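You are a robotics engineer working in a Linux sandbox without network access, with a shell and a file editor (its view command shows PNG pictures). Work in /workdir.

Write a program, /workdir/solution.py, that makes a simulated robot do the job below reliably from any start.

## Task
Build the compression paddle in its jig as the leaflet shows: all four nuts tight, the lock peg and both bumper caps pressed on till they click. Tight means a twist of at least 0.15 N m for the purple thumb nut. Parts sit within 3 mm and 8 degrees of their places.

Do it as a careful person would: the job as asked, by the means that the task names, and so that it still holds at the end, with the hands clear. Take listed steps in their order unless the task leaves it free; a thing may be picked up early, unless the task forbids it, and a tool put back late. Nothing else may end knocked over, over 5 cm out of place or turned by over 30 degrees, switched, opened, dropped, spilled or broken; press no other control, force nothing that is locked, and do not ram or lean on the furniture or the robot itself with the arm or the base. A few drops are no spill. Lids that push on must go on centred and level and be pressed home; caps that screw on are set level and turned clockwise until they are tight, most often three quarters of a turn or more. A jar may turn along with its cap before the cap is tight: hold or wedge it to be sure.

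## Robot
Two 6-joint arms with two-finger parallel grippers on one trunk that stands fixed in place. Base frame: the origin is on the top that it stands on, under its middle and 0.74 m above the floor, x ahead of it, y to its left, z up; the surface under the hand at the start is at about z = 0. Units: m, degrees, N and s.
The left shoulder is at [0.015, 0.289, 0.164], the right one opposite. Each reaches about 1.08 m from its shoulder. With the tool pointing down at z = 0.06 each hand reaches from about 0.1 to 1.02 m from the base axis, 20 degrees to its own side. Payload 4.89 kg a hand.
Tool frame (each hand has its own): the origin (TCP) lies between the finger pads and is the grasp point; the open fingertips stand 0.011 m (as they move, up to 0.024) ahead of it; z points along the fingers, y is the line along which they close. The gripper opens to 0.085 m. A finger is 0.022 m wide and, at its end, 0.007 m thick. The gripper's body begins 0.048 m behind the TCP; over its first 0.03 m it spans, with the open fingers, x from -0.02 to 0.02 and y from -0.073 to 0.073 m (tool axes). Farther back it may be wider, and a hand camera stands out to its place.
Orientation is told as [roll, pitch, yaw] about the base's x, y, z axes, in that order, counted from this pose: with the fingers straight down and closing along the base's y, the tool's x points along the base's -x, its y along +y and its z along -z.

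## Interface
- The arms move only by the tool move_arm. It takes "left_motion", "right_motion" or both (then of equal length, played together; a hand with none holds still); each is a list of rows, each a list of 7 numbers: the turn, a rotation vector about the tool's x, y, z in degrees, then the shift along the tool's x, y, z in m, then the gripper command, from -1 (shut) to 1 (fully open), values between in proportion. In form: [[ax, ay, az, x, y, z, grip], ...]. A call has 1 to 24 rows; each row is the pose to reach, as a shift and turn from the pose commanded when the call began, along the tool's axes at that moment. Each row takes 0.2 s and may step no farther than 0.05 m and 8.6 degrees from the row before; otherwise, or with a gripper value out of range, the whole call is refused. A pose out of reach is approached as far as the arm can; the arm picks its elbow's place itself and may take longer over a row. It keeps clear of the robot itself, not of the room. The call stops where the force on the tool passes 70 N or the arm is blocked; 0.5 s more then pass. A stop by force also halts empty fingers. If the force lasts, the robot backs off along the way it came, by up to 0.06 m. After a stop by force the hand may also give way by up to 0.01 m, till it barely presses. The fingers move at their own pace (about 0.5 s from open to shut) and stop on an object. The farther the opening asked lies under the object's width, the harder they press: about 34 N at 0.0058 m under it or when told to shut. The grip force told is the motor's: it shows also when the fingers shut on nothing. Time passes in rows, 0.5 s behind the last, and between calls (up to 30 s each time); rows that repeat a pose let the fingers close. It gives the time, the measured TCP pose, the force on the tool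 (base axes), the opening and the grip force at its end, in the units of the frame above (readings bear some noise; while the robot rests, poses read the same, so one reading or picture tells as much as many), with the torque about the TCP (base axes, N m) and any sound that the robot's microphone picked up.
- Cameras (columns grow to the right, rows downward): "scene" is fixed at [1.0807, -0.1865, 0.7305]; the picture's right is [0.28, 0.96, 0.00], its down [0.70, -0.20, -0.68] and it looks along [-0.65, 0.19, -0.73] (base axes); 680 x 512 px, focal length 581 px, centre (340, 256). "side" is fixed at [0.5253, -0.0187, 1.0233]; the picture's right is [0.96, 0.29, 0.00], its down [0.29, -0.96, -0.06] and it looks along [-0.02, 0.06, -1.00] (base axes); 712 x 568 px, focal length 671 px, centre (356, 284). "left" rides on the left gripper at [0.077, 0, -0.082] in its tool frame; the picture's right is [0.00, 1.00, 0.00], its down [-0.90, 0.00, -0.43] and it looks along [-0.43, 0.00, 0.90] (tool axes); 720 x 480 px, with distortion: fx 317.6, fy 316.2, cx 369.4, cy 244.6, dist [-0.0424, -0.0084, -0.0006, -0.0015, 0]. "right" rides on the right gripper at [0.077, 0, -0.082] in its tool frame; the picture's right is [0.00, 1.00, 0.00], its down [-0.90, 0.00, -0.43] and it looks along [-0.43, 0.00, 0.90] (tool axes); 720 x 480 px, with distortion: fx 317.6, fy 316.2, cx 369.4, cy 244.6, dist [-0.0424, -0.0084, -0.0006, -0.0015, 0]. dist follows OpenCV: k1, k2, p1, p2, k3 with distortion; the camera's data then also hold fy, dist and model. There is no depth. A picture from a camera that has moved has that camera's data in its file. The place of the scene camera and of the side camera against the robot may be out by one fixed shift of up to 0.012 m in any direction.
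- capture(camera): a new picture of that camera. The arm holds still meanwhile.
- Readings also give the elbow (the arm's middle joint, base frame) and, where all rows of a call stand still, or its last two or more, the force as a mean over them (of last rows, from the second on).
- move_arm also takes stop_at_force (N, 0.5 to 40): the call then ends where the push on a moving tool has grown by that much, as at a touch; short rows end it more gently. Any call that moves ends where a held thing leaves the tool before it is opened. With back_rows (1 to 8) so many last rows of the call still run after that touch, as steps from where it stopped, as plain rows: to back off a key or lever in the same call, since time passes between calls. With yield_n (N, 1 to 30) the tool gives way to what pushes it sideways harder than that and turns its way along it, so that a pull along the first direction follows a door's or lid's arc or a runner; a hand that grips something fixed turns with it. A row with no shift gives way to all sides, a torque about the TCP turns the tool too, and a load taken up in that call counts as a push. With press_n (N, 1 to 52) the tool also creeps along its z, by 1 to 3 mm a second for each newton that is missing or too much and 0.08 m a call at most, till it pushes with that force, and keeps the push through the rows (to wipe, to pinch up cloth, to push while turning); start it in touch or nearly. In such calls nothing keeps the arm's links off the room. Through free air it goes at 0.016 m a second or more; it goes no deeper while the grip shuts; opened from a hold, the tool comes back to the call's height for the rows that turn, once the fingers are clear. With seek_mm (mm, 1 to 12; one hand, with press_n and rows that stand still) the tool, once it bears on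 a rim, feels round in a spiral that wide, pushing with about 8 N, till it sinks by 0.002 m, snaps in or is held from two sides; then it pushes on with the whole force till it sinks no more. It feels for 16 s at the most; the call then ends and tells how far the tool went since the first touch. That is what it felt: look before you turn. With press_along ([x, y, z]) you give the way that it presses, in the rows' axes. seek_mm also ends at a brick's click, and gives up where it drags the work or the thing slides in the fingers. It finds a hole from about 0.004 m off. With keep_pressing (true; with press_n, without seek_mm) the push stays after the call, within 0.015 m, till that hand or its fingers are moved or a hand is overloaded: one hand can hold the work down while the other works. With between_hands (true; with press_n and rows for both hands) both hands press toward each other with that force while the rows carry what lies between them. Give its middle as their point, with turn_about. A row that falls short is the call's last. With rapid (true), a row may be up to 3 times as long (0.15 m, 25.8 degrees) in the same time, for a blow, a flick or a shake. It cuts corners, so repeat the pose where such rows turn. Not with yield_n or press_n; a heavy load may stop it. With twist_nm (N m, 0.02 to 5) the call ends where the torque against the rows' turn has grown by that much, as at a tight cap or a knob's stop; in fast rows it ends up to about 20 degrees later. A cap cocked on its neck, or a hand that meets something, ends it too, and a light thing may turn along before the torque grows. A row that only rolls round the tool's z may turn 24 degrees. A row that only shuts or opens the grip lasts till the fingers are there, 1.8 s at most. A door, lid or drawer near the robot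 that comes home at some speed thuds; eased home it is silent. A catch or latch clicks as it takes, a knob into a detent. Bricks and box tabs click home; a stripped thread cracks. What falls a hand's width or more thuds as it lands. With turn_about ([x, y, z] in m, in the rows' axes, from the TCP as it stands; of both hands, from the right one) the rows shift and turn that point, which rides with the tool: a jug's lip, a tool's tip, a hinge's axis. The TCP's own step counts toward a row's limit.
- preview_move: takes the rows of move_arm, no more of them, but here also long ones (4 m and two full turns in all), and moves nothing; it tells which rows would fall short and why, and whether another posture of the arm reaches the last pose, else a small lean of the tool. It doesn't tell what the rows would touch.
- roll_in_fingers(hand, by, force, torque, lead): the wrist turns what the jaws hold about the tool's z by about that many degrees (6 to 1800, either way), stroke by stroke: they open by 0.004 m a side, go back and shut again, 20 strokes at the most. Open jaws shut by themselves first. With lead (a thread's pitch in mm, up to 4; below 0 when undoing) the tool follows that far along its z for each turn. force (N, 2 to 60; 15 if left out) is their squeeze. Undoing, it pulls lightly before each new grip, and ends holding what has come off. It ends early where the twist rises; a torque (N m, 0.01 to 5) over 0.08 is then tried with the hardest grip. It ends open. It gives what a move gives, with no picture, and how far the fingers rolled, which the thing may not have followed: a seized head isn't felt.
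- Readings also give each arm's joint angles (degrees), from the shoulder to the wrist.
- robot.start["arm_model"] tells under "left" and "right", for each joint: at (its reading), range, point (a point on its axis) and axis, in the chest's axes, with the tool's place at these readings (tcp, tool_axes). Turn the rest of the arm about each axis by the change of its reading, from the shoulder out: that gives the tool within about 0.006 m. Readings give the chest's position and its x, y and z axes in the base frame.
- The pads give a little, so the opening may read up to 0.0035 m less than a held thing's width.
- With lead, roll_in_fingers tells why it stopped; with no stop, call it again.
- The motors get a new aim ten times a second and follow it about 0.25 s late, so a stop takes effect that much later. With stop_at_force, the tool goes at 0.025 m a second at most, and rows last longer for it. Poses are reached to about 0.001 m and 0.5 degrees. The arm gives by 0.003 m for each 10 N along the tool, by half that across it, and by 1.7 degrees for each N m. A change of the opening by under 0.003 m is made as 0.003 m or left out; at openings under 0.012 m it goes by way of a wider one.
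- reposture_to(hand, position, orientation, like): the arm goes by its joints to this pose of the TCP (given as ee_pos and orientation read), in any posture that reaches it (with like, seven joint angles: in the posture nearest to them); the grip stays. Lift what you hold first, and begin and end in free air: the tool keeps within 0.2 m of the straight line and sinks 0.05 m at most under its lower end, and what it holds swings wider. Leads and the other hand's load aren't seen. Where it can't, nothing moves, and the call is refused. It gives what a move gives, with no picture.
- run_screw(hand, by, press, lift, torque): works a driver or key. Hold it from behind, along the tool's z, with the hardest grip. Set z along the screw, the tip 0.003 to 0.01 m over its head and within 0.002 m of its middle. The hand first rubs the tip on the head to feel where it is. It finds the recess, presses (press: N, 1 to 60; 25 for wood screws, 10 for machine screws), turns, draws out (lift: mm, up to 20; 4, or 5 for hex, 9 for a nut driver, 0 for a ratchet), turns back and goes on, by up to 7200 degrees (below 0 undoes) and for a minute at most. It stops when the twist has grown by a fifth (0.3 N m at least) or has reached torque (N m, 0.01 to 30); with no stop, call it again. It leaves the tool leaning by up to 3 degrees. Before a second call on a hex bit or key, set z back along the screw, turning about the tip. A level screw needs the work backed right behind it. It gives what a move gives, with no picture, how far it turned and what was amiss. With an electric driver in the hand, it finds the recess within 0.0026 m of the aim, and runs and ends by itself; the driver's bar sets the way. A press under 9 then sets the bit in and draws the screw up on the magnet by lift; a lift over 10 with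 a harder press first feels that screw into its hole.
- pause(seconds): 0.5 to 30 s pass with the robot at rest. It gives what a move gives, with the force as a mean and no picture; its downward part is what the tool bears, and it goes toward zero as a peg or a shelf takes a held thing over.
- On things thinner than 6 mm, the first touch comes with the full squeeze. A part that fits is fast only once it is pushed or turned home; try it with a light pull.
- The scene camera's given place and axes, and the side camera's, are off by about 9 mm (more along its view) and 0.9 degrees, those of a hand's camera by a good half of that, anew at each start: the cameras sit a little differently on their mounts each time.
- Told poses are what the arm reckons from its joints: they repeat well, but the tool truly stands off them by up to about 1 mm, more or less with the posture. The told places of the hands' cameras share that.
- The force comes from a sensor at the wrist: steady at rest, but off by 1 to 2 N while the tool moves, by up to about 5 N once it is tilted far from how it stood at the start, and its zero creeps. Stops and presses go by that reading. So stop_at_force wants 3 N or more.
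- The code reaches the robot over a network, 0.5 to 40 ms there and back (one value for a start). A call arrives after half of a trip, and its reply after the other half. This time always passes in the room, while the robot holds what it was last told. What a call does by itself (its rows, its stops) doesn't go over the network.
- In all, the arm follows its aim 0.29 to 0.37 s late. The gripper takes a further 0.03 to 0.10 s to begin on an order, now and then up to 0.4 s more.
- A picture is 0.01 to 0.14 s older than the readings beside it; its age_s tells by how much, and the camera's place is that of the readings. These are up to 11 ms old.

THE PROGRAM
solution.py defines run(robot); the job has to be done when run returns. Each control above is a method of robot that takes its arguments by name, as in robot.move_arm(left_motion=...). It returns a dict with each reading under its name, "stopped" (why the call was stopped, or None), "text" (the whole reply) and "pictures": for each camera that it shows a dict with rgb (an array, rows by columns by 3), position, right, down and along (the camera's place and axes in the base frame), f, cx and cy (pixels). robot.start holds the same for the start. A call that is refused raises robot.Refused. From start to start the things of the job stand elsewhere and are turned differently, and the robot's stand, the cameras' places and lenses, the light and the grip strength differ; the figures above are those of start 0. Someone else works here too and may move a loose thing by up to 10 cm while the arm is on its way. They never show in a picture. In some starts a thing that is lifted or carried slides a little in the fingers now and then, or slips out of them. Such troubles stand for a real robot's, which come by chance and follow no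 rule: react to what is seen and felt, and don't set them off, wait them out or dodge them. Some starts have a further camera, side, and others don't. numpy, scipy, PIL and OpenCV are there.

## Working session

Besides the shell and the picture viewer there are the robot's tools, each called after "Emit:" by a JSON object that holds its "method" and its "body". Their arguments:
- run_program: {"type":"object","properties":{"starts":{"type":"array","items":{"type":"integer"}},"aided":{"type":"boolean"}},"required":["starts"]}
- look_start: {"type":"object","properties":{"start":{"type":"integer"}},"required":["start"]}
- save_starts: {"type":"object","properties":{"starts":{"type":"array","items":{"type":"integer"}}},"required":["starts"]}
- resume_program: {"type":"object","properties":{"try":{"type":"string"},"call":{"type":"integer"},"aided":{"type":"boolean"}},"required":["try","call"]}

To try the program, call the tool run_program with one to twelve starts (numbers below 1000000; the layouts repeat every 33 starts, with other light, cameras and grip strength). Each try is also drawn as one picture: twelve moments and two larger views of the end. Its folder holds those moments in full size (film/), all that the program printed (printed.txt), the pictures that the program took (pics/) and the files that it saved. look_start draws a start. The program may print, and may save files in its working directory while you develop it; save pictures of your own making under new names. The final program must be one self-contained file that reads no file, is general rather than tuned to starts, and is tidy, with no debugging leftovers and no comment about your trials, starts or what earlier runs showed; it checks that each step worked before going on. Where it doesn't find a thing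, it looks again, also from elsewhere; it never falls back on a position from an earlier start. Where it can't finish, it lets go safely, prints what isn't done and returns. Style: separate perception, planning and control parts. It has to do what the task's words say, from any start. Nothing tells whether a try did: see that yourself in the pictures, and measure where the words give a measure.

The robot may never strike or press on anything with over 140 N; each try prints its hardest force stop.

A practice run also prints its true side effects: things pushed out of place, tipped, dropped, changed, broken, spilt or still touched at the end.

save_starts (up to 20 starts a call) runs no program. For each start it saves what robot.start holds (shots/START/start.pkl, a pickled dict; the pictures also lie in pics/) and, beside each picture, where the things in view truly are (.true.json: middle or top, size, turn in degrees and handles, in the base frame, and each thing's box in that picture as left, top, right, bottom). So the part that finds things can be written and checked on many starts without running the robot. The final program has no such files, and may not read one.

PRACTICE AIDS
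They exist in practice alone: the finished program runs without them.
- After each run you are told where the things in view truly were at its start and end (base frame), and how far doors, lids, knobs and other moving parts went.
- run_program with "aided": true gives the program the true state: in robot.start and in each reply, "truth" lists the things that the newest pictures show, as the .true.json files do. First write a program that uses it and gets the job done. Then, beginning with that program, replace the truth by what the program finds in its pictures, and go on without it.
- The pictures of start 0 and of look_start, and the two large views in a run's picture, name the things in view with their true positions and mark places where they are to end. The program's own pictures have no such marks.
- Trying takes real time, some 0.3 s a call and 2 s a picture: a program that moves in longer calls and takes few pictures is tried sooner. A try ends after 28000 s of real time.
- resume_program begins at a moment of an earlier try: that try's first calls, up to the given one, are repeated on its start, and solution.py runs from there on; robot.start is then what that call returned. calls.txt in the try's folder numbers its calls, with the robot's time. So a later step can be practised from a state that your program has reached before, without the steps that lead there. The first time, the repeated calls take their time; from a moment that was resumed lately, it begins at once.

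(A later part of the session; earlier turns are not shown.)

```bash
cd /workdir; cat src/gg_room.py src/h_control.py
```

```text
TRUNK = Shape(("grey", Cylinder(0, 0, 56, (0, 70))), ("dark", Box((-140, 72), (-36, 36), (60, 112))),
              ("dark", Cylinder(-10, 0, 30, (112, 600))), spacing=10.0)
HAND_CAMERA = Box((35, 105), (-25, 25), (-125, -65))
AMPLE_GAP, TRAVEL_GAP, LEAST_GAP = 20 * MM, 8 * MM, 1.2 * MM
SLIDE = 6 * MM  # room is kept for a load that slides down in the fingers


def beads(links):
    """Balls (x, y, z, radius) that fill the capsules."""
    return np.array([(*point, radius + 2 * MM) for a, b, radius in links
                     for point in np.linspace(a, b, int(np.linalg.norm(b - a) / 0.025) + 2)])


@lru_cache(None)
def hand_boxes(opening):
    return Shape(*gripper(opening).pieces, ("black", HAND_CAMERA)).bounds


def box_gap(balls, pose, lows, highs):
    """The least distance between the balls and boxes that stand in the pose's frame."""
    points, reach = pose.local(balls[:, :3]), balls[:, 3:] + AMPLE_GAP
    near = np.all((points > lows.min(0) - reach) & (points < highs.max(0) + reach), 1)
    if not near.any():
        return AMPLE_GAP
    outside = np.maximum(np.maximum(lows[:, None] - points[near], points[near] - highs[:, None]), 0)
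    return float((np.sqrt((outside ** 2).sum(-1).min(0)) - balls[near, 3]).min())


class Room:
    """The space that one arm may use: all but the things on the bench, the trunk and the other arm."""

    def __init__(self, arm, bench, other_links, but=None):
        self.arm, self.bench = arm, bench
        low = [part.pose.at(part.kind.shape.skin) for part in bench.parts if part is not but]
        low += [tray.at(TRAY_RIM.skin) for tray in bench.trays]
        groups = [padded(np.concatenate([np.zeros((0, 3))] + low), 0.0), padded(TRUNK.skin, 4 * MM),
                  padded(bench.clutter, 20 * MM), padded(beads(other_links)[:, :3], 0.08)]
        groups += [padded(pose.at(shape.skin), 7 * MM) for shape, pose in bench.screens]
        self.balls = np.concatenate(groups)
        self.floor_plan = cKDTree(self.balls[self.balls[:, 2] < 0.2, :2])
        self.trees = [(cKDTree(group[:, :3]), group[0, 3]) for group in groups if len(group)]

    def gap(self, tool, opening, load=None):
        """How much room is left round the arm and its load, up to AMPLE_GAP; below zero if the pose is impossible."""
        posture = self.arm.posture(tool.p, tool.R[:, 2])
        if not posture.allows(bearing(posture.rest_axes.T @ tool.R[:, 0])):
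            return -1.0
        links = posture.links()
        moving, own = beads(links[2:]), beads(links[:5]) + (0, 0, 0, 6 * MM)
        gaps = [(tree.query(moving[:, :3], distance_upper_bound=radius + 0.09)[0] - moving[:, 3]).min() - radius - 4 * MM
                for tree, radius in self.trees]
        gaps += [(moving[:, 2] - moving[:, 3]).min() - 10 * MM, tool.at(HAND_CAMERA.corners())[:, 2].min() - 8 * MM]
        balls = np.concatenate([self.balls, own])
        gaps.append(box_gap(balls, tool, *hand_boxes(round(opening, 3))))
        if load:
            gaps += [box_gap(balls, (tool @ load.pose).raised(-sag), *load.kind.shape.bounds) for sag in (0, SLIDE)]
        return min(AMPLE_GAP, *gaps)

    def route(self, start, goal, opening, load=None):
        """The poses to pass on the lowest clear way to the goal, or None."""
        ends = [(pose.p, max(self.gap(pose, opening, load), -0.01) - 1 * MM) for pose in (start, goal)]

        def clear(vias):
            for a, b in zip([start] + vias, vias):
                for pose in self.arm.line(a, b, 0.015, 8.0):
                    wanted = min(TRAVEL_GAP, *(gap + 0.15 * np.linalg.norm(pose.p - p) for p, gap in ends))
                    if self.gap(pose, opening, load) < wanted:
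                        return False
            return True

        if clear([goal]):
            return [goal]
        hub = self.arm.pose(self.bench.jig.p, -UP, (self.arm.roll(start) + self.arm.roll(goal)) / 2)
        for rise in (0.0, 0.015, 0.03, 0.05, 0.08, 0.12, 0.17, 0.24):
            height = min(start.p[2], goal.p[2]) + rise
            up, over = (pose.at_height(max(pose.p[2], height)) for pose in (start, goal))
            for vias in ([up, over], [up, hub.at_height(height), over], [hub.at_height(height)]):
                if clear(vias + [goal]):
                    return vias + [goal]
        return None

    def viewpoint(self, point, now, distance, earlier, then=None):
        """A pose from which the camera sees the point, from another side than in the `earlier` poses or `then`."""
        def cost(pose, tilt):
            alike = sum(weight for other, weight in others if pose.R[:2, 0] @ other.R[:2, 0] > 0.35)
            turning = sum(abs(self.arm.roll(pose) - self.arm.roll(end)) for end in (now, then) if end)
            return 6 * abs(tilt) + 400 * alike + turning

        others = [(pose, 0.6 ** age) for age, pose in enumerate(reversed(earlier + [then] * bool(then)))]
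        options = []
        for tilt, yaw in product((0, -25, 25, 45), YAWS):
            axes = leaning(yaw, tilt)
            pose = Pose(point - axes[:, 2] * distance, axes)
            options.append((cost(pose, tilt), pose))
        for _, pose in sorted(options, key=lambda option: option[0]):
            if self.gap(pose, FULL_OPENING) >= TRAVEL_GAP:
                return pose
        return None

    def has_room_for(self, part):
        footprint = part.pose.at(part.kind.shape.skin)[::3, :2]
        return self.floor_plan.query(footprint)[0].min() > 8 * MM and all(
            self.bench.on_table(xy, 0.02) for xy in part.pose.at(part.kind.shape.corners)[::4])

    def free_spots(self, near, radius):
        """Level spots with this much room, within easy reach, the nearest first."""
        grid = patch(*((c - 0.36, c + 0.36) for c in self.bench.jig.p[:2]), 0.012)
        reach = np.linalg.norm(grid - self.arm.base[:2], axis=1)
        room = self.floor_plan.query(grid)[0]
        cost = np.linalg.norm(grid - near[:2], axis=1) - 3 * np.minimum(room, radius + 0.025)
        cost[(room < radius) | (reach < 0.3) | (reach > 0.8)] = np.inf
        while np.isfinite(cost.min()):
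            spot = grid[cost.argmin()]
            if self.bench.on_table(spot, radius + 0.03):
                cost[np.linalg.norm(grid - spot, axis=1) < 0.035] = np.inf
                yield spot
            else:
                cost[cost.argmin()] = np.inf


# ---------------------------------------------------------------------------
# Planning: grasps and transfers
# ---------------------------------------------------------------------------
YAWS = range(0, 360, 15)
FINGER_HALF_WIDTH = 11.0
HOVER = 0.06
GOOD_GAP, GOOD_BITE, LEAST_BITE = 5 * MM, 6 * MM, -2 * MM
HOLDS = {  # for an upright part, as {choice: cost}: fingertips over its foot (mm), shift (mm), turn (degrees)
    CUP: ({14: 0, 20: 2}, {0: 0}, {0: 0, 15: 0.2, -15: 0.2, 30: 0.4, -30: 0.4, 45: 0.8, -45: 0.8}),
    BLOCK: ({10: 0, 16: 2}, {0: 0, 12: 3, -12: 3}, {0: 0}),
    ARM: ({2.5: 0, 9: 8}, {0: 0, 18: 3, -18: 3}, {0: 0}),
    NUT: ({3: 0, 9.5: 4}, {0: 0, 4: 2, -4: 2}, None),
    CAP: ({3: 0, 9.5: 4}, {0: 0, 5: 2, -5: 2}, None),
    PEG: ({5: 0, 9.5: 1}, {0: 0, 5: 2, -5: 2}, None),
    RED_PIN: ({14: 0}, {0: 0, 6: 2, -6: 2}, None),
    YELLOW_PIN: ({14: 0}, {0: 0, 6: 2, -6: 2}, None),
}
SLACKS = {12: 0, 7: 2}
TILTS = {0: 0, -15: 3, 15: 3, -30: 4, 30: 4, 45: 6, 55: 8}


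def leaning(yaw, tilt):
    """The tool's axes, leaning about the line along which it closes; a positive tilt lifts the camera's side."""
    return turn(UP, yaw) @ turn(Y_AXIS, tilt) @ FINGERS_DOWN


class Grasp:
    """A way to take a part where it is.

    The closed fingertips end `height` over its underside and `shift` beside its middle, and open `slack` wider than
    `width` (mm). The part is to be turned over by `tip` degrees about the line along which the fingers close.
    """

    def __init__(self, part, cost, yaw, tilt, height, shift, width, slack, tip=0):
        self.part, self.cost, self.tip = part, cost * MM, tip
        self.yaw, self.tilt, self.height, self.shift = yaw, tilt, height, shift
        self.width, self.opening = width, width + slack * MM

    @cached_property
    def tool(self):
        lean, axes = FINGER_HALF_WIDTH * np.sin(np.radians(self.tilt)), leaning(self.yaw, self.tilt)
        offset = heading(self.yaw) * (self.shift - lean) + UP * (self.height + abs(lean))
        tips = np.r_[self.part.centre[:2], self.part.bottom] + offset * MM
        return Pose(tips - axes[:, 2] * fingertip_reach(self.width), axes)

    @property
    def held(self):
        """The part's pose in the tool's frame."""
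        return self.tool.inverse() @ self.part.pose

    @property
    def bite(self):
        """How far within the edge of the pads a round part is pressed."""
        if not self.part.kind.radius:
            return GOOD_BITE
        across, _, ahead = self.held.at(np.outer(self.part.kind.waist, UP)).T
        return np.minimum(FINGER_HALF_WIDTH * MM - np.abs(across), fingertip_reach(self.width) - ahead).max()

    @property
    def plain(self):
        """Upright, centred and as deep as the part allows."""
        return self.tilt == self.shift == 0 and self.height == min(HOLDS[self.part.kind][0])


def carrying_grasps(part):
    """Grasps that keep the part's attitude."""
    kind = part.kind
    heights, shifts, turns = HOLDS[kind]
    if part.lying:
        top = bearing(part.pose.R[:, 2])
        heights, shifts = {2: 0, 9.5: 4}, {0: 0, 4: 0.5, -4: 0.5, 7: 1, -7: 1}
        spans = [(top + yaw, kind.height if yaw % 180 else kind.width, yaw % 180 / 45) for yaw in range(0, 360, 90)]
    elif kind.radius:
        spans = [(yaw, kind.width, 0) for yaw in YAWS]
    else:
        spans = [(part.pose.yaw + yaw + flip, kind.width, cost) for yaw, cost in turns.items() for flip in (0, 180)]
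    slacks = {5: 0} if kind is CUP else SLACKS
    return [Grasp(part, cost + TILTS[tilt] + heights[height] + shifts[shift] + slacks[slack],
                  yaw, tilt, height, shift, width, slack)
            for (yaw, width, cost), tilt, height, shift, slack in product(spans, TILTS, heights, shifts, slacks)]


def turning_grasps(part):
    """Grasps that stand a lying part up, or lay one down that stands on its head."""
    kind = part.kind
    if part.lying:
        foot = bearing(-part.pose.R[:, 2])
        return [Grasp(part, cost + extra, foot + flip, tilt, 1.5, kind.height / MM / 2 + shift, kind.width, slack, tip)
                for flip, tip in [(0, part.pose.tilt)] + [(180, 90)] * (not kind.two_ended)
                for tilt, shift, extra in ((-30, -17.5, 0), (-30, -13.5, 3), (-20, -16.5, 2), (-20, -13, 5))
                for slack, cost in SLACKS.items()]
    return [Grasp(part, cost, yaw, 60, 2.5, 16.5 - kind.radius / MM, kind.width, slack, -90)
            for yaw in YAWS for slack, cost in SLACKS.items()]


class Transfer:
    """A grasp, and the pose in which its part is to be let go: in its seat (`final`), or on a free spot."""

    def __init__(self, grasp, goal, final=False):
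        self.grasp, self.goal, self.final = grasp, goal, final


class Planner:
    """Plans how a part gets to its seat from the tool's pose `now`; `barred` are tool poses that have failed."""

    def __init__(self, room, now, barred):
        self.room, self.now, self.barred = room, now, barred

    def access(self, tool, width, opening):
        """The least gap while the fingers come down to the tool's pose and close, or open and go up."""
        gap = self.room.gap(tool, width)
        for height in (0.0, HOVER, 0.012, 0.03):
            if gap >= LEAST_GAP:
                gap = min(gap, self.room.gap(tool.raised(height), opening))
        return gap

    def penalty(self, tool):
        return 20 * MM * sum(flat_distance(tool.p, bad.p) < 0.008 and tool.angle_to(bad) < 20 for bad in self.barred)

    def usable(self, grasps):
        """The grasps for which there is room, the best first."""
        def cost(grasp):
            return grasp.cost + abs(wrap(grasp.yaw + 180 - self.now.yaw)) / 200 * MM

        waiting = []
        for grasp in sorted(grasps, key=cost):
            while waiting and waiting[0][0] <= cost(grasp):
                yield waiting.pop(0)[1]
            if grasp.bite > LEAST_BITE and (gap := self.access(grasp.tool, grasp.width, grasp.opening)) >= LEAST_GAP:
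                risk = max(0.0, GOOD_GAP - gap) + 2 * max(0.0, GOOD_BITE - grasp.bite) + self.penalty(grasp.tool)
                waiting.append((cost(grasp) + risk, grasp))
                waiting.sort(key=lambda entry: entry[0])
        yield from (grasp for _, grasp in waiting)

    def best_of(self, tools, width, opening, sweep=(0,), near=None):
        """The index of the tool pose with the most room and the least turning, or None."""
        arm, losses = self.room.arm, []
        for tool in tools:
            gap = self.access(tool, width, opening)
            for roll in sweep:
                if gap >= LEAST_GAP and roll:
                    gap = min(gap, self.room.gap(tool @ Pose(R=turn(UP, roll)), opening))
            turning = abs(arm.roll(tool) - arm.roll(near or self.now)) / 200 * MM
            losses.append(max(0.0, GOOD_GAP - gap) + turning + self.penalty(tool) if gap >= LEAST_GAP else np.inf)
        return int(np.argmin(losses)) if np.isfinite(min(losses)) else None

    def to_seat(self, part, step, tries):
        seats = [step.seat(self.room.bench) @ Pose(R=turn(UP, yaw)) for yaw in step.turns]
        grasps = [grasp for grasp in carrying_grasps(part) if grasp.plain or not part.kind.radius]
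        for grasp in islice(self.usable(grasps), 2 if part.kind.radius else tries):
            tools = [seat @ grasp.held.inverse() for seat in seats]
            best = self.best_of(tools, grasp.width, grasp.opening, step.sweep, grasp.tool)
            if best is not None:
                return Transfer(grasp, seats[best], final=True)
        return None

    def to_free_spot(self, grasp, step, near):
        """Where to set the part down so that it can be taken again in a better way."""
        part, kind = grasp.part, grasp.part.kind
        for spot in islice(self.room.free_spots(near, kind.width / 2 + 0.026), 12):
            for spin in sorted(YAWS, key=lambda yaw: abs(wrap(yaw))):
                turned = Part(kind, Pose(R=turn(UP, spin) @ turn(grasp.tool.R[:, 1], grasp.tip) @ part.pose.R))
                shift = np.r_[spot - turned.centre[:2], self.room.bench.floor(spot) - turned.bottom]
                rested = Part(kind, turned.pose.shifted(shift))
                tool = rested.pose @ grasp.held.inverse()
                if self.penalty(tool) or not self.room.has_room_for(rested):
                    continue
                if self.access(tool, grasp.width, grasp.opening) < 3 * MM:
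                    continue
                onward = self.to_seat(rested, step, 6) if rested.upright else next(self.usable(turning_grasps(rested)), None)
                if onward and self.room.route(grasp.tool.raised(HOVER), tool.raised(HOVER / 2), grasp.width,
                                              Part(kind, grasp.held)):
                    return Transfer(grasp, rested.pose)
        return None

    def plan(self, part, step):
        """The next transfer of a part on its way to the step's seat, or None."""
        if part.upright and (direct := self.to_seat(part, step, 30)):
            return direct
        for grasps in ([] if part.upright else turning_grasps(part), carrying_grasps(part)):
            for grasp in islice(self.usable(grasps), 6):
                if transfer := self.to_free_spot(grasp, step, part.centre):
                    return transfer
        return None


# ---------------------------------------------------------------------------
# Planning: the steps of the leaflet
# ---------------------------------------------------------------------------
class Step:
    """One part to put in. Its seat lies at `offset` (mm) in the frame of its base, or of both its bases.

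    On its way down it meets the work `entry` mm over the seat, and rests `rest` mm over it till it is fastened.
    """

    def __init__(self, name, kind, bases, offset, entry, rest=0.0):
        self.name, self.kind, self.bases = name, kind, bases
        self.offset, self.entry, self.rest = Pose(np.array(offset) * MM), entry * MM, rest * MM
        self.turns = YAWS if kind.radius else (0,) if kind.two_ended else (0, 180)
        self.sweep = range(-120, 121, 30) if kind is NUT else (0,)

    def seat(self, bench):
        first, *others = (bench.built[name].pose @ self.offset for name in self.bases)
        if not others:
            return first
        along = first.p - others[0].p
        return Pose.level((first.p + others[0].p) / 2 - unit(along) * np.mean(ARM_HOLES) * MM, bearing(along))


NAMED_SIDES = {"left": -1, "right": 1}
STEPS = (
    Step("cup", CUP, ["jig"], (0, -43, 10), 7),
    Step("block", BLOCK, ["jig"], (0, 57, 10), 9.5),
    *(Step(f"{side} arm", ARM, ["block", "cup"], (60 * s, 0, 28), 18) for side, s in NAMED_SIDES.items()),
    *(Step(f"{side} nut on the {base}", NUT, [base], (60 * s, 0, 40), 6, 6)
      for base in ("block", "cup") for side, s in NAMED_SIDES.items()),
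    Step("yellow pin", YELLOW_PIN, ["block"], (30, 0, 17), 11),
    Step("red pin", RED_PIN, ["block"], (-30, 0, 17), 11),
    Step("lock peg", PEG, ["block"], (0, 0, 28), 8, 8),
    *(Step(f"{side} cap", CAP, [f"{side} arm"], (ARM_POST, 0, 12), 8, 5.5) for side in NAMED_SIDES))


# ---------------------------------------------------------------------------
# Control: one hand
# ---------------------------------------------------------------------------
ROW_SHIFT, ROW_TURN, ROWS_PER_CALL = 0.04, 7.5, 24
TOUCH = 6.0


def fingers_down(position, yaw):
    return Pose(position, turn(UP, yaw) @ FINGERS_DOWN)


class Hand:
    """Moves one arm. `pose` is where the tool is, `aim` where it was last told to be."""

    def __init__(self, robot, side):
        self.robot, self.side = robot, side
        self.arm, self.lens = Linkage(robot.start, side), Lens()
        self.read(robot.start)
        self.aim = self.pose
        self.grip = self.opening if self.squeeze < 5 else 0.0

    def read(self, reply):
        def told(name):
            return np.array(reply[f"{self.side}_{name}"], float)
        axes = Rotation.from_euler("xyz", told("orientation"), degrees=True).as_matrix() @ FINGERS_DOWN
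        self.pose = Pose(told("ee_pos"), axes)
        self.force, self.moment, self.joints = told("force"), told("moment"), told("joint angles")
        self.opening, self.squeeze = float(told("grip_width")), float(told("grip_force"))
        self.reply = reply
        return reply

    def play(self, poses, **options):
        """One call through the given poses."""
        command = float(np.clip(2 * self.grip / FULL_OPENING - 1, -1, 1))
        steps = [self.aim.inverse() @ pose for pose in poses]
        rows = [[*Rotation.from_matrix(s.R).as_rotvec(degrees=True).tolist(), *s.p.tolist(), command] for s in steps]
        reply = self.read(self.robot.move_arm(**{self.side + "_motion": rows}, **options))
        lag = np.r_[self.pose.p - poses[-1].p, Rotation.from_matrix(self.pose.R @ poses[-1].R.T).as_rotvec()]
        if reply["stopped"] or not self.is_at(poses[-1]):
            self.aim = self.pose
        else:
            self.aim = poses[-1].nudged(0.4 * lag) if np.linalg.norm(steps[-1].p) > 0.02 else poses[-1]
        return reply

    def is_at(self, pose):
        return np.linalg.norm(self.pose.p - pose.p) < 2 * MM and self.pose.angle_to(pose) < 2

    def follow(self, *goals, pace=ROW_SHIFT, **options):
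        """Go in straight lines through the goals; tells whether the last one was reached."""
        for way in (goals, goals[-1:]):
            poses = [self.aim]
            for goal in way:
                if np.linalg.norm(goal.p - poses[-1].p) > 0.01 * MM or goal.angle_to(poses[-1]) > 0.01:
                    poses += self.arm.line(poses[-1], goal, pace, ROW_TURN) + [goal] * (1 if goal is goals[-1] else 2)
            for first in range(1, len(poses), ROWS_PER_CALL):
                if self.play(poses[first:first + ROWS_PER_CALL], **options)["stopped"]:
                    return False
            if self.is_at(goals[-1]) or options or np.linalg.norm(self.pose.p - goals[-1].p) > 0.02:
                break
        return self.is_at(goals[-1])

    def lower(self, goal, stand_off):
        """Go straight down toward the goal, slowly over the last stretch, till something is touched."""
        if self.follow(goal.raised(stand_off), pace=0.005, stop_at_force=TOUCH):
            self.follow(goal, pace=0.002, stop_at_force=TOUCH)

        self.grip = opening
        self.play([self.aim])

    def holds(self, width):
        return self.squeeze > 8 and abs(self.opening + 1 * MM - width) < 3.5 * MM

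    def press(self, force):
        """Push along the tool; tells whether a click was heard."""
        return "heard" in self.play([self.aim] * 5, press_n=force)["text"]

    def screw(self, degrees, torque):
        """Turn a nut clockwise in the fingers; tells how far, and whether the twist reached the torque."""
        reply = self.read(self.robot.roll_in_fingers(hand=self.side, by=degrees, force=15, torque=torque, lead=1.0))
        self.aim, self.grip = self.pose, self.opening
        return reply["fingers rolled"], "twist" in (reply["stopped"] or "")

    def unfold(self):
        """Bring a wrist that is flipped over into the usual posture."""
        if self.arm.flipped:
            self.follow(self.pose.at_height(0.45))
            self.arm.flipped = False
            goal = self.arm.pose(self.pose.p + 0.1 * X_AXIS, -UP, 0)
            like = [float(angle) for angle in self.arm.posture(goal.p, -UP).joints(0)]
            self.read(self.robot.reposture_to(hand=self.side, position=goal.p.tolist(),
                                              orientation=[0, 0, goal.yaw + 180], like=like))
            self.aim = self.pose

    def links(self):
        """Capsules round the arm and its hand as they stand."""
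        return self.arm.posture(self.pose.p, self.pose.R[:, 2]).links() + [(self.pose.at([0, 0, -0.12]), self.pose.p, 0.06)]

    def look(self):
        return View(self.robot.capture(camera=self.side)["pictures"][self.side], self.pose, self.opening, self.lens)
```

```bash
cd /workdir; cat src/i_job.py; cat dev/xlib.py; cat dev/t_plan.py; cat dev/x.sh
```

```text
# ---------------------------------------------------------------------------
# The job
# ---------------------------------------------------------------------------
SURVEY_HEIGHT = 0.36
SURVEY = ((0.56, -0.14, -45), (0.44, -0.02, -135), (0.33, 0.15, -135), (0.27, 0.2, -45), (0.36, 0.02, 45))
CALIBRATION = ((-150, 0.14, 0, 0), (-100, 0.10, -0.04, 0.04), (-50, 0.08, -0.03, 0), (0, 0.08, 0, 0),
               (50, 0.14, -0.02, 0.02), (100, 0.10, -0.04, -0.04), (150, 0.08, -0.03, 0))  # roll, height, shift
WORK_AREA = (0.4, -0.03)
ATTEMPTS = 3
TIGHT = 0.25


class Setback(Exception):
    """Something went wrong that a fresh attempt may mend."""


class Job:
    """The left hand builds the paddle; the right one, whose arm would brush the leaflet, keeps out of the way."""

    def __init__(self, robot):
        self.robot = robot
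        self.hand, self.idle = Hand(robot, "left"), Hand(robot, "right")
        self.bench = Bench()
        self.grasp = self.load = None
        self.barred, self.work_views = [], []

    def room(self, but=None):
        return Room(self.hand.arm, self.bench, self.idle.links(), but)

    def planner(self, but=None):
        return Planner(self.room(but), self.hand.aim, self.barred)

    def go(self, goal, opening=None):
        """Travel to the goal by a clear way, with the load or with the fingers this far open."""
        hand = self.hand
        widest = self.grasp.width if self.load else max(opening, hand.opening)
        route = goal and self.room().route(hand.aim, goal, widest, self.load)
        if not route and not self.load and hand.opening > opening + 3 * MM:
            hand.set_grip(opening)
            route = goal and self.room().route(hand.aim, goal, opening)
        if not route:
            raise Setback("there is no clear way")
        if not self.load:
            hand.grip = opening
        arrived = hand.follow(*route, pace=0.03 if self.load else ROW_SHIFT)
        if self.load and not hand.holds(self.grasp.width):
            raise Setback("the part left the fingers")
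        if not arrived:
            self.barred.append(goal)
            raise Setback("the arm did not get there")
        if not self.load and abs(hand.opening - opening) > 3 * MM:
            hand.set_grip(opening)

    # --- looking -----------------------------------------------------------

    def survey(self, turned=0):
        views = []
        for x, y, yaw in SURVEY:
            pose = fingers_down((x, y, SURVEY_HEIGHT), yaw + turned)
            if abs(self.hand.arm.roll(pose)) < ROLL_LIMIT:
                self.hand.grip = FULL_OPENING
                self.hand.follow(self.hand.aim.at_height(SURVEY_HEIGHT), pose)
                views.append(self.hand.look())
        return views

    def prepare(self):
        """Clear the right arm away, find the jig, measure the camera on it, and map the bench."""
        hand, bench = self.hand, self.bench
        self.idle.follow(self.idle.aim.at_height(max(0.36, self.idle.aim.p[2])), self.idle.arm.parked())
        hand.unfold()
        views = []
        for turned in (0, 40, -40):
            views += self.survey(turned)
            hand.lens.gain = table_gain([view.raw for view in views])
            bench.find_jig(views, WORK_AREA, 0.4)
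            bench.find_leaflet(views, WORK_AREA, 0.48)
            if bench.built and bench.leaflet:
                break
        else:
            raise Setback("the jig and its leaflet were not found")
        close = []
        for roll, height, *shift in CALIBRATION:
            pose = hand.arm.pose(bench.jig.p + UP * height, -UP, roll) @ Pose((*shift, 0))
            if self.room().gap(pose, FULL_OPENING) >= AMPLE_GAP:
                self.go(pose, FULL_OPENING)
                close.append(hand.look())
        fit = calibrate(views + close, bench.jig)
        if fit.share < LEAST_SHARE:
            raise Setback("the camera could not be measured on the jig")
        bench.built[JIG.name].pose = fit.pose
        bench.find_leaflet(views, WORK_AREA, 0.48)
        bench.find_furnishings(views, (WORK_AREA[0] - 0.05, WORK_AREA[1]), 0.52)
        bench.update(views, WORK_AREA, 0.44)

    def look_at(self, point, distance=0.085, across=None):
        self.go(self.room().viewpoint(point, self.hand.aim, distance, across), FULL_OPENING)
        return self.hand.look()

    def look_round(self, point):
        """Look from some height, from two sides, at all that lies round the point."""
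        first = self.look_at(point, 0.17)
        self.bench.update([first, self.look_at(point, 0.17, first.tool)], point, 0.19)

    def choose(self, kind, misses):
        """A loose part of this kind; where none is known, search the bench for one."""
        for turned in (0, 40, -40, None):
            parts = [part for part in self.bench.loose if part.kind is kind]
            if parts:
                return min(parts, key=lambda part: (sum(flat_distance(part.centre, p) < 0.01 for p in misses),
                                                    not part.upright, flat_distance(part.centre, self.bench.jig.p)))
            if turned is not None:
                self.bench.update(self.survey(turned), WORK_AREA, 0.44)
        raise Setback(f"no {kind.name} was found")

    def recognise(self, part, view):
        """Update the bench round a part from a close picture; returns the part as seen in it, or None."""
        seen = [other for other in self.bench.update([view], part.centre, 0.12) if other.kind is part.kind
                and flat_distance(other.centre, part.centre) < 0.02 and (other.kind is not PEG or other.quality > 0.45)]
        if seen:
            return min(seen, key=lambda other: flat_distance(other.centre, part.centre))
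        return part if part in self.bench.loose and self.bench.track(part, view) else None

    # --- fetching ----------------------------------------------------------

    def close_in(self, step, part):
        """Look at a part from two sides, ending over it; returns its next transfer, or None if it has moved."""
        planned = self.planner(part).plan(part, step)
        first = self.look_at(part.centre, across=planned and planned.grasp.tool)
        seen = self.recognise(part, first)
        if seen is None:
            self.bench.loose = [other for other in self.bench.loose if other is not part]
            self.look_round(part.centre)
            return None
        grasp = self.plan(step, seen).grasp
        self.go(grasp.tool.raised(HOVER), grasp.opening)
        second = self.hand.look()
        part = self.recognise(seen, second) or seen
        if part not in self.bench.loose or flat_distance(part.centre, seen.centre) > 3 * MM:
            return None
        sharpen(part, [first, second], self.bench.screens_round(part))
        return self.plan(step, part)

    def plan(self, step, part):
        transfer = self.planner(part).plan(part, step)
        if transfer is None:
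            raise Setback("there is no room to take the part")
        return transfer

    def pick(self, grasp):
        hand, part = self.hand, grasp.part
        self.go(grasp.tool.raised(HOVER), grasp.opening)
        if not hand.follow(grasp.tool, pace=0.005, stop_at_force=TOUCH):
            self.barred.append(grasp.tool)
            raise Setback("the fingers met something")
        hand.set_grip(grasp.width - (5 if part.kind is CUP else 7) * MM)
        if not hand.holds(grasp.width):
            self.barred.append(grasp.tool)
            raise Setback("the fingers missed the part")
        self.bench.loose.remove(part)
        self.grasp, self.load = grasp, Part(part.kind, grasp.held)
        self.first_fit = fit_in_hand(hand.look(), part.kind, self.load.pose)
        hand.follow(grasp.tool.raised(HOVER), pace=0.015)

    def let_go(self):
        self.hand.set_grip(self.grasp.opening)
        self.load = None
        self.hand.follow(self.hand.aim.raised(HOVER), pace=0.015)

    def set_down(self, goal):
        tool = goal @ self.grasp.held.inverse()
        self.go(tool.raised(HOVER / 2))
        self.hand.lower(tool.raised(-3 * MM), 8 * MM)
        self.bench.loose.append(Part(self.load.kind, goal))
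        self.let_go()

    def fetch(self, step, misses):
        """Get a part into the fingers so that it can go to its seat, moving it or turning it over first if need be."""
        part = None
        for _ in range(6):
            part = part or self.choose(step.kind, misses)
            misses.append(part.centre)
            transfer, part = self.close_in(step, part), None
            if transfer:
                self.pick(transfer.grasp)
                if transfer.final:
                    return transfer
                self.set_down(transfer.goal)
                part = self.bench.loose[-1]
        raise Setback("the part could not be taken")

    # --- putting in --------------------------------------------------------

    def insert(self, step, transfer):
        """Lower the held part into its seat, aiming by a last look at the work and at the part in the fingers."""
        hand, bench = self.hand, self.bench
        variant = step.seat(bench).inverse() @ transfer.goal
        for _ in range(3):
            self.go((step.seat(bench) @ variant @ self.load.pose.inverse()).raised(step.entry + 0.015))
            view = hand.look()
            self.follow_slip(view)
            for base in step.bases:
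                bench.refit(base, self.work_views + [view], [(step.kind.shape, view.tool @ self.load.pose)])
            tool = (step.seat(bench) @ variant @ self.load.pose.inverse()).raised(step.rest)
            hand.lower(tool.raised(-3 * MM), step.entry - step.rest + 7 * MM)
            if not hand.holds(self.grasp.width):
                raise Setback("the part left the fingers")
            if hand.pose.p[2] - tool.p[2] < 2.5 * MM:
                bench.built[step.name] = Part(step.kind, step.seat(bench))
                return
            hand.follow(hand.aim.raised(0.015))
        raise Setback("the part does not go in")

    def follow_slip(self, view):
        fit = fit_in_hand(view, self.load.kind, self.first_fit.pose)
        return
        slip = fit.pose @ self.first_fit.pose.inverse()
        moved = Part(self.load.kind, slip @ self.load.pose)
        if min(fit.share, self.first_fit.share) > LEAST_SHARE and np.linalg.norm(moved.centre - self.load.centre) > 0.8 * MM:
            self.load, self.first_fit = moved, fit

    def screw_down(self, step):
        hand, turned = self.hand, 0
        self.load = None
        while turned < 9 * 360:
            rolled, tight = hand.screw(720, TIGHT)
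            turned += rolled
            if tight or rolled < 700:
                break
        hand.follow(hand.aim.raised(HOVER), pace=0.015)
        if not tight:
            raise Setback("the nut does not get tight")

    def press_home(self, step):
        hand = self.hand
        top = step.seat(self.bench).p + UP * (step.rest + step.kind.height + fingertip_reach(0))
        tool = Pose(top, leaning(hand.aim.yaw + 180, 0))
        hand.set_grip(0)
        hand.lower(tool.raised(-step.rest), step.rest + 5 * MM)
        clicked = any(hand.press(force) for force in range(10, 51, 5))
        hand.follow(tool.raised(HOVER - step.kind.height), pace=0.015)
        if not clicked:
            raise Setback("the part does not click")

    def confirm(self, step):
        centre = self.bench.jig.at([0, 0, 0.04])
        first = self.look_at(centre, 0.11)
        self.work_views = [first, self.look_at(centre, 0.11, first.tool)]
        for name, part in self.bench.built.items():
            if name == step.name or part.kind in (CUP, BLOCK, ARM):
                self.bench.refit(name, self.work_views)

    def recover(self, step):
        hand = self.hand
        if self.load and hand.holds(self.grasp.width):
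            transfer = self.planner().to_free_spot(self.grasp, step, hand.pose.p)
            self.set_down(transfer.goal)
        else:
            self.load = None
            hand.set_grip(min(hand.opening + 0.01, FULL_OPENING))
            hand.follow(hand.aim.at_height(max(hand.aim.p[2], 0.11)), pace=0.015)
            self.look_round(np.r_[hand.aim.p[:2], 0.01])

    def do(self, step):
        misses = []
        for _ in range(ATTEMPTS):
            try:
                self.insert(step, self.fetch(step, misses))
                if step.kind is NUT:
                    self.screw_down(step)
                else:
                    self.let_go()
                    if step.rest:
                        self.press_home(step)
                self.confirm(step)
                return True
            except Setback as setback:
                print(f"{step.name}: {setback}")
                if step.name in self.bench.built:
                    return False
                self.recover(step)
        return False

    def run(self):
        self.prepare()
        for step in STEPS:
            if not self.do(step):
                print("not done:", step.name)
                break
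        self.hand.follow(self.hand.aim.at_height(0.25))


def run(robot):
    Job(robot).run()


# ======== dev logging ========
import pickle,time,os,traceback
np.set_printoptions(precision=1,suppress=True,linewidth=200)
LOG=open('log.txt','w'); SHOTS=[]; STATE={'t':0,'job':None,'truth':None}
def log(*a): print('%6.1f'%STATE['t'],*a,file=LOG,flush=True)
def brief(r): return ' '.join(l for l in r['text'].split('\n') if not l.startswith(('clock','left_','right_','chest','left joints','right joints'))).replace("the force on the tool changed by as much as was asked; the commanded pose now lies on the row's line, as far along as the tool got",'TOUCH')[:300]
_read=Hand.read
def read(self,reply):
    _read(self,reply); STATE['t']=reply.get('clock',STATE['t'])
    b=brief(reply) if reply is not self.robot.start else ''
    if b.strip(): log('   ~',self.side,self.pose.p*1000,'F',self.force,'M',np.round(self.moment*100),'w%.1f g%.0f'%(self.opening*1000,self.squeeze),b)
    return reply
Hand.read=read
def look(self):
    r=self.robot.capture(camera=self.side); pic=r['pictures'][self.side]; STATE['truth']=r.get('truth')
    who='/'.join(f.name for f in traceback.extract_stack()[-5:-1] if f.name not in('w','do','run','<module>'))
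    n=len(SHOTS); SHOTS.append(dict(pic={k:v for k,v in pic.items() if k!='rgb'},p=self.pose.p,R=self.pose.R,opening=self.opening,truth=r.get('truth'),who=who,t=STATE['t'],mount=(self.lens.mount.p,self.lens.mount.R),gain=self.lens.gain))
    cv2.imwrite('v%03d.png'%n,pic['rgb'][...,::-1]); pickle.dump(SHOTS,open('shots.pkl','wb')); log('  look',n,who)
    return View(pic,self.pose,self.opening,self.lens)
Hand.look=look
NAME={'cup':'spot cup','block':'block','side arm':'side arm','nut':'nut','cap':'cap','red pin':'red','yellow pin':'yellow','lock peg':'peg','jig':'jig'}
def vs(p):
    l=[t for t in STATE['truth'] or [] if NAME[p.kind.name] in t['name']]
    s='%s %s t%.0f q%.2f'%(p.kind.name,p.centre*1000,p.pose.tilt,p.quality)
    if not l: return s
    t=min(l,key=lambda t:flat_distance(t['centre'],p.centre))
    return s+' | true-est %s z%.1f tilt %s'%((np.array(t['centre'])-p.centre)[:2]*1000,(t['foot_top_z'][0]-p.bottom)*1000,t['tilt'])
def wrap_(owner,name,after=None,before=None):
    f=getattr(owner,name) if isinstance(owner,type) else owner[name]
    def w(*a,**k):
        if before: before(*a,**k)
        r=f(*a,**k)
        if after: after(r,*a,**k)
        return r
    setattr(owner,name,w) if isinstance(owner,type) else owner.__setitem__(name,w)
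_print=print
def print(*a,**k):
    if 'file' in k: return _print(*a,**k)
    log('PRINT',*a); _print('%.0f'%STATE['t'],*a)
def dump(job,name): pickle.dump(dict(mount=(job.hand.lens.mount.p,job.hand.lens.mount.R),gain=job.hand.lens.gain,leaflet=(job.bench.leaflet.p,job.bench.leaflet.R),table=job.bench.table,trays=[(t.p,t.R) for t in job.bench.trays],clutter=job.bench.clutter,
    loose=[(p.kind.name,p.pose.p,p.pose.R,p.quality) for p in job.bench.loose],built={n:(p.kind.name,p.pose.p,p.pose.R) for n,p in job.bench.built.items()},aim=(job.hand.aim.p,job.hand.aim.R),calls=STATE.get('calls',0)),open('state_%s.pkl'%name.replace(' ','_'),'wb'))
wrap_(Job,'do',before=lambda j,s,*a:(log('STEP',s.name,'loose',len(j.bench.loose),'call',STATE.get('calls')),dump(j,s.name)))
wrap_(Job,'pick',before=lambda j,g:log(' pick',vs(g.part),'yaw%.0f tilt%d h%.1f s%.1f open%.0f tip%d roll%.0f'%(g.yaw,g.tilt,g.height,g.shift,g.opening*1000,g.tip,j.hand.arm.roll(g.tool))),after=lambda r,j,g:log(' held w%.1f g%.0f'%(j.hand.opening*1000,j.hand.squeeze)))
wrap_(Job,'set_down',before=lambda j,g:log(' set_down at',g.p*1000,'tilt %.0f'%g.tilt))
wrap_(Hand,'lower',after=lambda r,h,g,s:log('  lowered, off goal',(h.pose.p-g.p)*1000,'F',h.force))
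def _fih(r,view,kind,pose):
    a,b=Part(kind,pose),Part(kind,r.pose); log('  in hand: d',(b.centre-a.centre)*1000,'ang %.1f share %.2f n%d'%(pose.angle_to(r.pose),r.share,r.agreeing),'TRUE in tool',true_in_tool(view,kind,pose))
def true_in_tool(view,kind,pose):
    p=Part(kind,view.tool@pose); l=[t for t in STATE['truth'] or [] if NAME[kind.name] in t['name']]
    if not l: return ''
    t=min(l,key=lambda t:flat_distance(t['centre'],p.centre)); d=np.array(t['centre'])-p.centre; d[2]=t['foot_top_z'][0]-p.bottom
    return '%s tilt %s'%(d@view.tool.R*1000,t['tilt'])
wrap_(globals(),'fit_in_hand',after=_fih)
def _rf0(b,name,*a,**k): STATE['old']=b.built[name].pose
wrap_(Bench,'refit',before=_rf0,after=lambda r,b,name,*a,**k:log('  refit',name,'d',(r.pose.p-STATE['old'].p)*1000,'%.1f deg share %.2f n%d'%(wrap(r.pose.yaw-STATE['old'].yaw),r.share,r.agreeing),vs(b.built[name]).split('|')[-1]))
def _sh0(part,*a): STATE['old']=part.centre
wrap_(globals(),'sharpen',before=_sh0,after=lambda r,part,*a:log('  sharpen d',(part.centre-STATE['old'])*1000))
wrap_(globals(),'calibrate',after=lambda r,v,*a:log('calibrated share %.2f n%d views %d mount'%(r.share,r.agreeing,len(v)),(v[0].lens.mount.p-Lens.NOMINAL.p)*1000))
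wrap_(Job,'prepare',after=lambda r,j:log('prepared',[p.kind.name[:4] for p in j.bench.loose]))

def _fl(r,h,*g,**k):
    if 'stop_at_force' in k and r: log('   guarded arrive off',(h.pose.p-g[-1].p)*1000)
wrap_(Hand,'follow',after=_fl)

class Counting:
    def __init__(s,robot,start=None): s.r=robot; s.Refused=robot.Refused; s.start=start or robot.start
    def __getattr__(s,n):
        f=getattr(s.r,n)
        def w(**k):
            r=f(**k); STATE['calls']=STATE.get('calls',0)+1; return r
        return w
def restore(robot,folder,name):
    """Job as it was before the named step of an earlier try."""
    d=pickle.load(open('/workdir/runs/%s/state_%s.pkl'%(folder,name.replace(' ','_')),'rb')); st=pickle.load(open('/workdir/runs/%s/start.pkl'%folder,'rb'))
    pickle.dump(st,open('start.pkl','wb')); STATE['calls']=d['calls']; r=Counting(robot,st); job=Job(r); rep=r.pause(seconds=0.5); job.hand.read(rep); job.idle.read(rep)
    job.hand.arm.flipped=False; job.hand.aim=Pose(*d['aim']); job.hand.grip=FULL_OPENING; job.idle.aim=job.idle.pose
    K={k.name:k for k in list(PARTS)+[JIG]}; B=job.bench; B.leaflet=Pose(*d['leaflet']); B.table=d['table']; B.trays=[Pose(*t) for t in d['trays']]; B.clutter=d['clutter']
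    B.loose=[Part(K[k],Pose(p,R),q) for k,p,R,q in d['loose']]; B.built={n:Part(K[k],Pose(p,R)) for n,(k,p,R) in d['built'].items()}
    job.hand.lens.mount=Pose(*d['mount']); job.hand.lens.gain=d['gain']; job.hand.lens.calibrated=True
    return job
_run=run
def run(robot):
    pickle.dump({k:v for k,v in robot.start.items() if k!='pictures'},open('start.pkl','wb'))
    try: _run(Counting(robot))
    except Exception: log(traceback.format_exc()); raise
from lib import *
from tab import truth
import time
KN={'spot cup':CUP,'block':BLOCK,'side arm':ARM,'nut':NUT,'cap':CAP,'red':RED_PIN,'yellow':YELLOW_PIN,'peg':PEG}
def bench_of(T):
    B=Bench()
    for t in T:
        n=t['name']; c=np.array(t['centre'])
        if 'jig' in n: B.built['jig']=Part(JIG,Pose.level((*c[:2],0),t['yaw']))
        elif 'tray' in n: B.trays.append(Pose.level((*c[:2],0),t['yaw']))
        elif 'leaf' in n: B.leaflet=Pose.level((*c[:2],0),t['yaw']+180)@Pose((0,.0965,0))
    if B.leaflet is None: B.leaflet=Pose.level(B.jig.p+heading(225)*.135,-45)
    for t in T:
        for k,kind in KN.items():
            if k in t['name'] and 'tray' not in t['name']:
                c=t['centre']; lying=t['tilt']>45
                B.loose.append(Part(kind,resting(kind,np.array(c),B.floor(c),t['yaw']+(90 if kind is ARM else 0),kind.lying_tilt if lying else 0)))
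    L=B.leaflet; e=B.jig.p
    B.table=cv2.convexHull(L.at([[-.7,-.3,0],[.7,-.3,0],[.7,.40,0],[-.7,.40,0]])[:,:2].astype(np.float32))
    return B
def sim(s,verbose=False,move=None):
    st=pickle.load(open(f'/workdir/shots/{s}/start.pkl','rb')); arm,other=Linkage(st,'left'),Linkage(st,'right'); P=other.parked(); OL=other.posture(P.p,P.R[:,2]).links()
    B=bench_of(truth(s)); now=arm.pose(B.jig.p+UP*.14,-UP,0); out=[]; t0=time.time()
    for step in STEPS:
        c=[p for p in B.loose if p.kind is step.kind]
        if not c: out.append(step.name+' MISSING'); B.built[step.name]=Part(step.kind,step.seat(B)); continue
        part=c[0]
        if move: move(B,part,arm,OL)
        for k in range(4):
            room=Room(arm,B,OL,part); tr=Planner(room,now,[]).plan(part,step)
            if tr is None: out.append(f'{step.name} NOPLAN {part.centre*1000} t{part.pose.tilt:.0f}'); break
            g=tr.grasp; full=Room(arm,B,OL); vp=full.viewpoint(part.centre,now,0.085,[],g.tool)
            place=tr.goal@g.held.inverse(); hov=place.raised(step.entry+.015 if tr.final else .03)
            r=[vp and full.route(now,vp,FULL_OPENING),vp and full.route(vp,g.tool.raised(HOVER),g.opening),room.route(g.tool.raised(HOVER),hov,g.width,Part(part.kind,g.held))]
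            pl=Planner(room,now,[]); ga,gb=pl.access(g.tool,g.width,g.opening),pl.access(place,g.width,g.opening)
            odd=not tr.final or not g.plain or ga<.0025 or gb<.0015 or not all(r)
            if odd and not (part.kind is PEG and g.tip>89 and all(r) and min(ga,gb)>=.0025): out.append(f"{part.kind.name}{'' if tr.final else '*'}[t{g.tilt} h{g.height} s{g.shift} tip{g.tip:.0f} b{g.bite*1000:.0f} {ga*1000:.0f}/{gb*1000:.0f}]"+('' if all(r) else f' NOROUTE{[bool(x) for x in r]}'))
            now=place.raised(HOVER); part.pose=tr.goal
            if tr.final: break
        else: out.append(step.name+' LOOP')
        B.loose.remove(part); B.built[step.name]=Part(step.kind,step.seat(B))
    print(s,'%.0fs'%(time.time()-t0),' '.join(out),flush=True)
if __name__=='__main__':
    for s in map(int,sys.argv[1:]): sim(s)
#!/bin/bash
cat /workdir/src/*.py /workdir/dev/xlib.py "$1" > /workdir/solution.py; python3 -c "compile(open('/workdir/solution.py').read(),'s','exec')"
```

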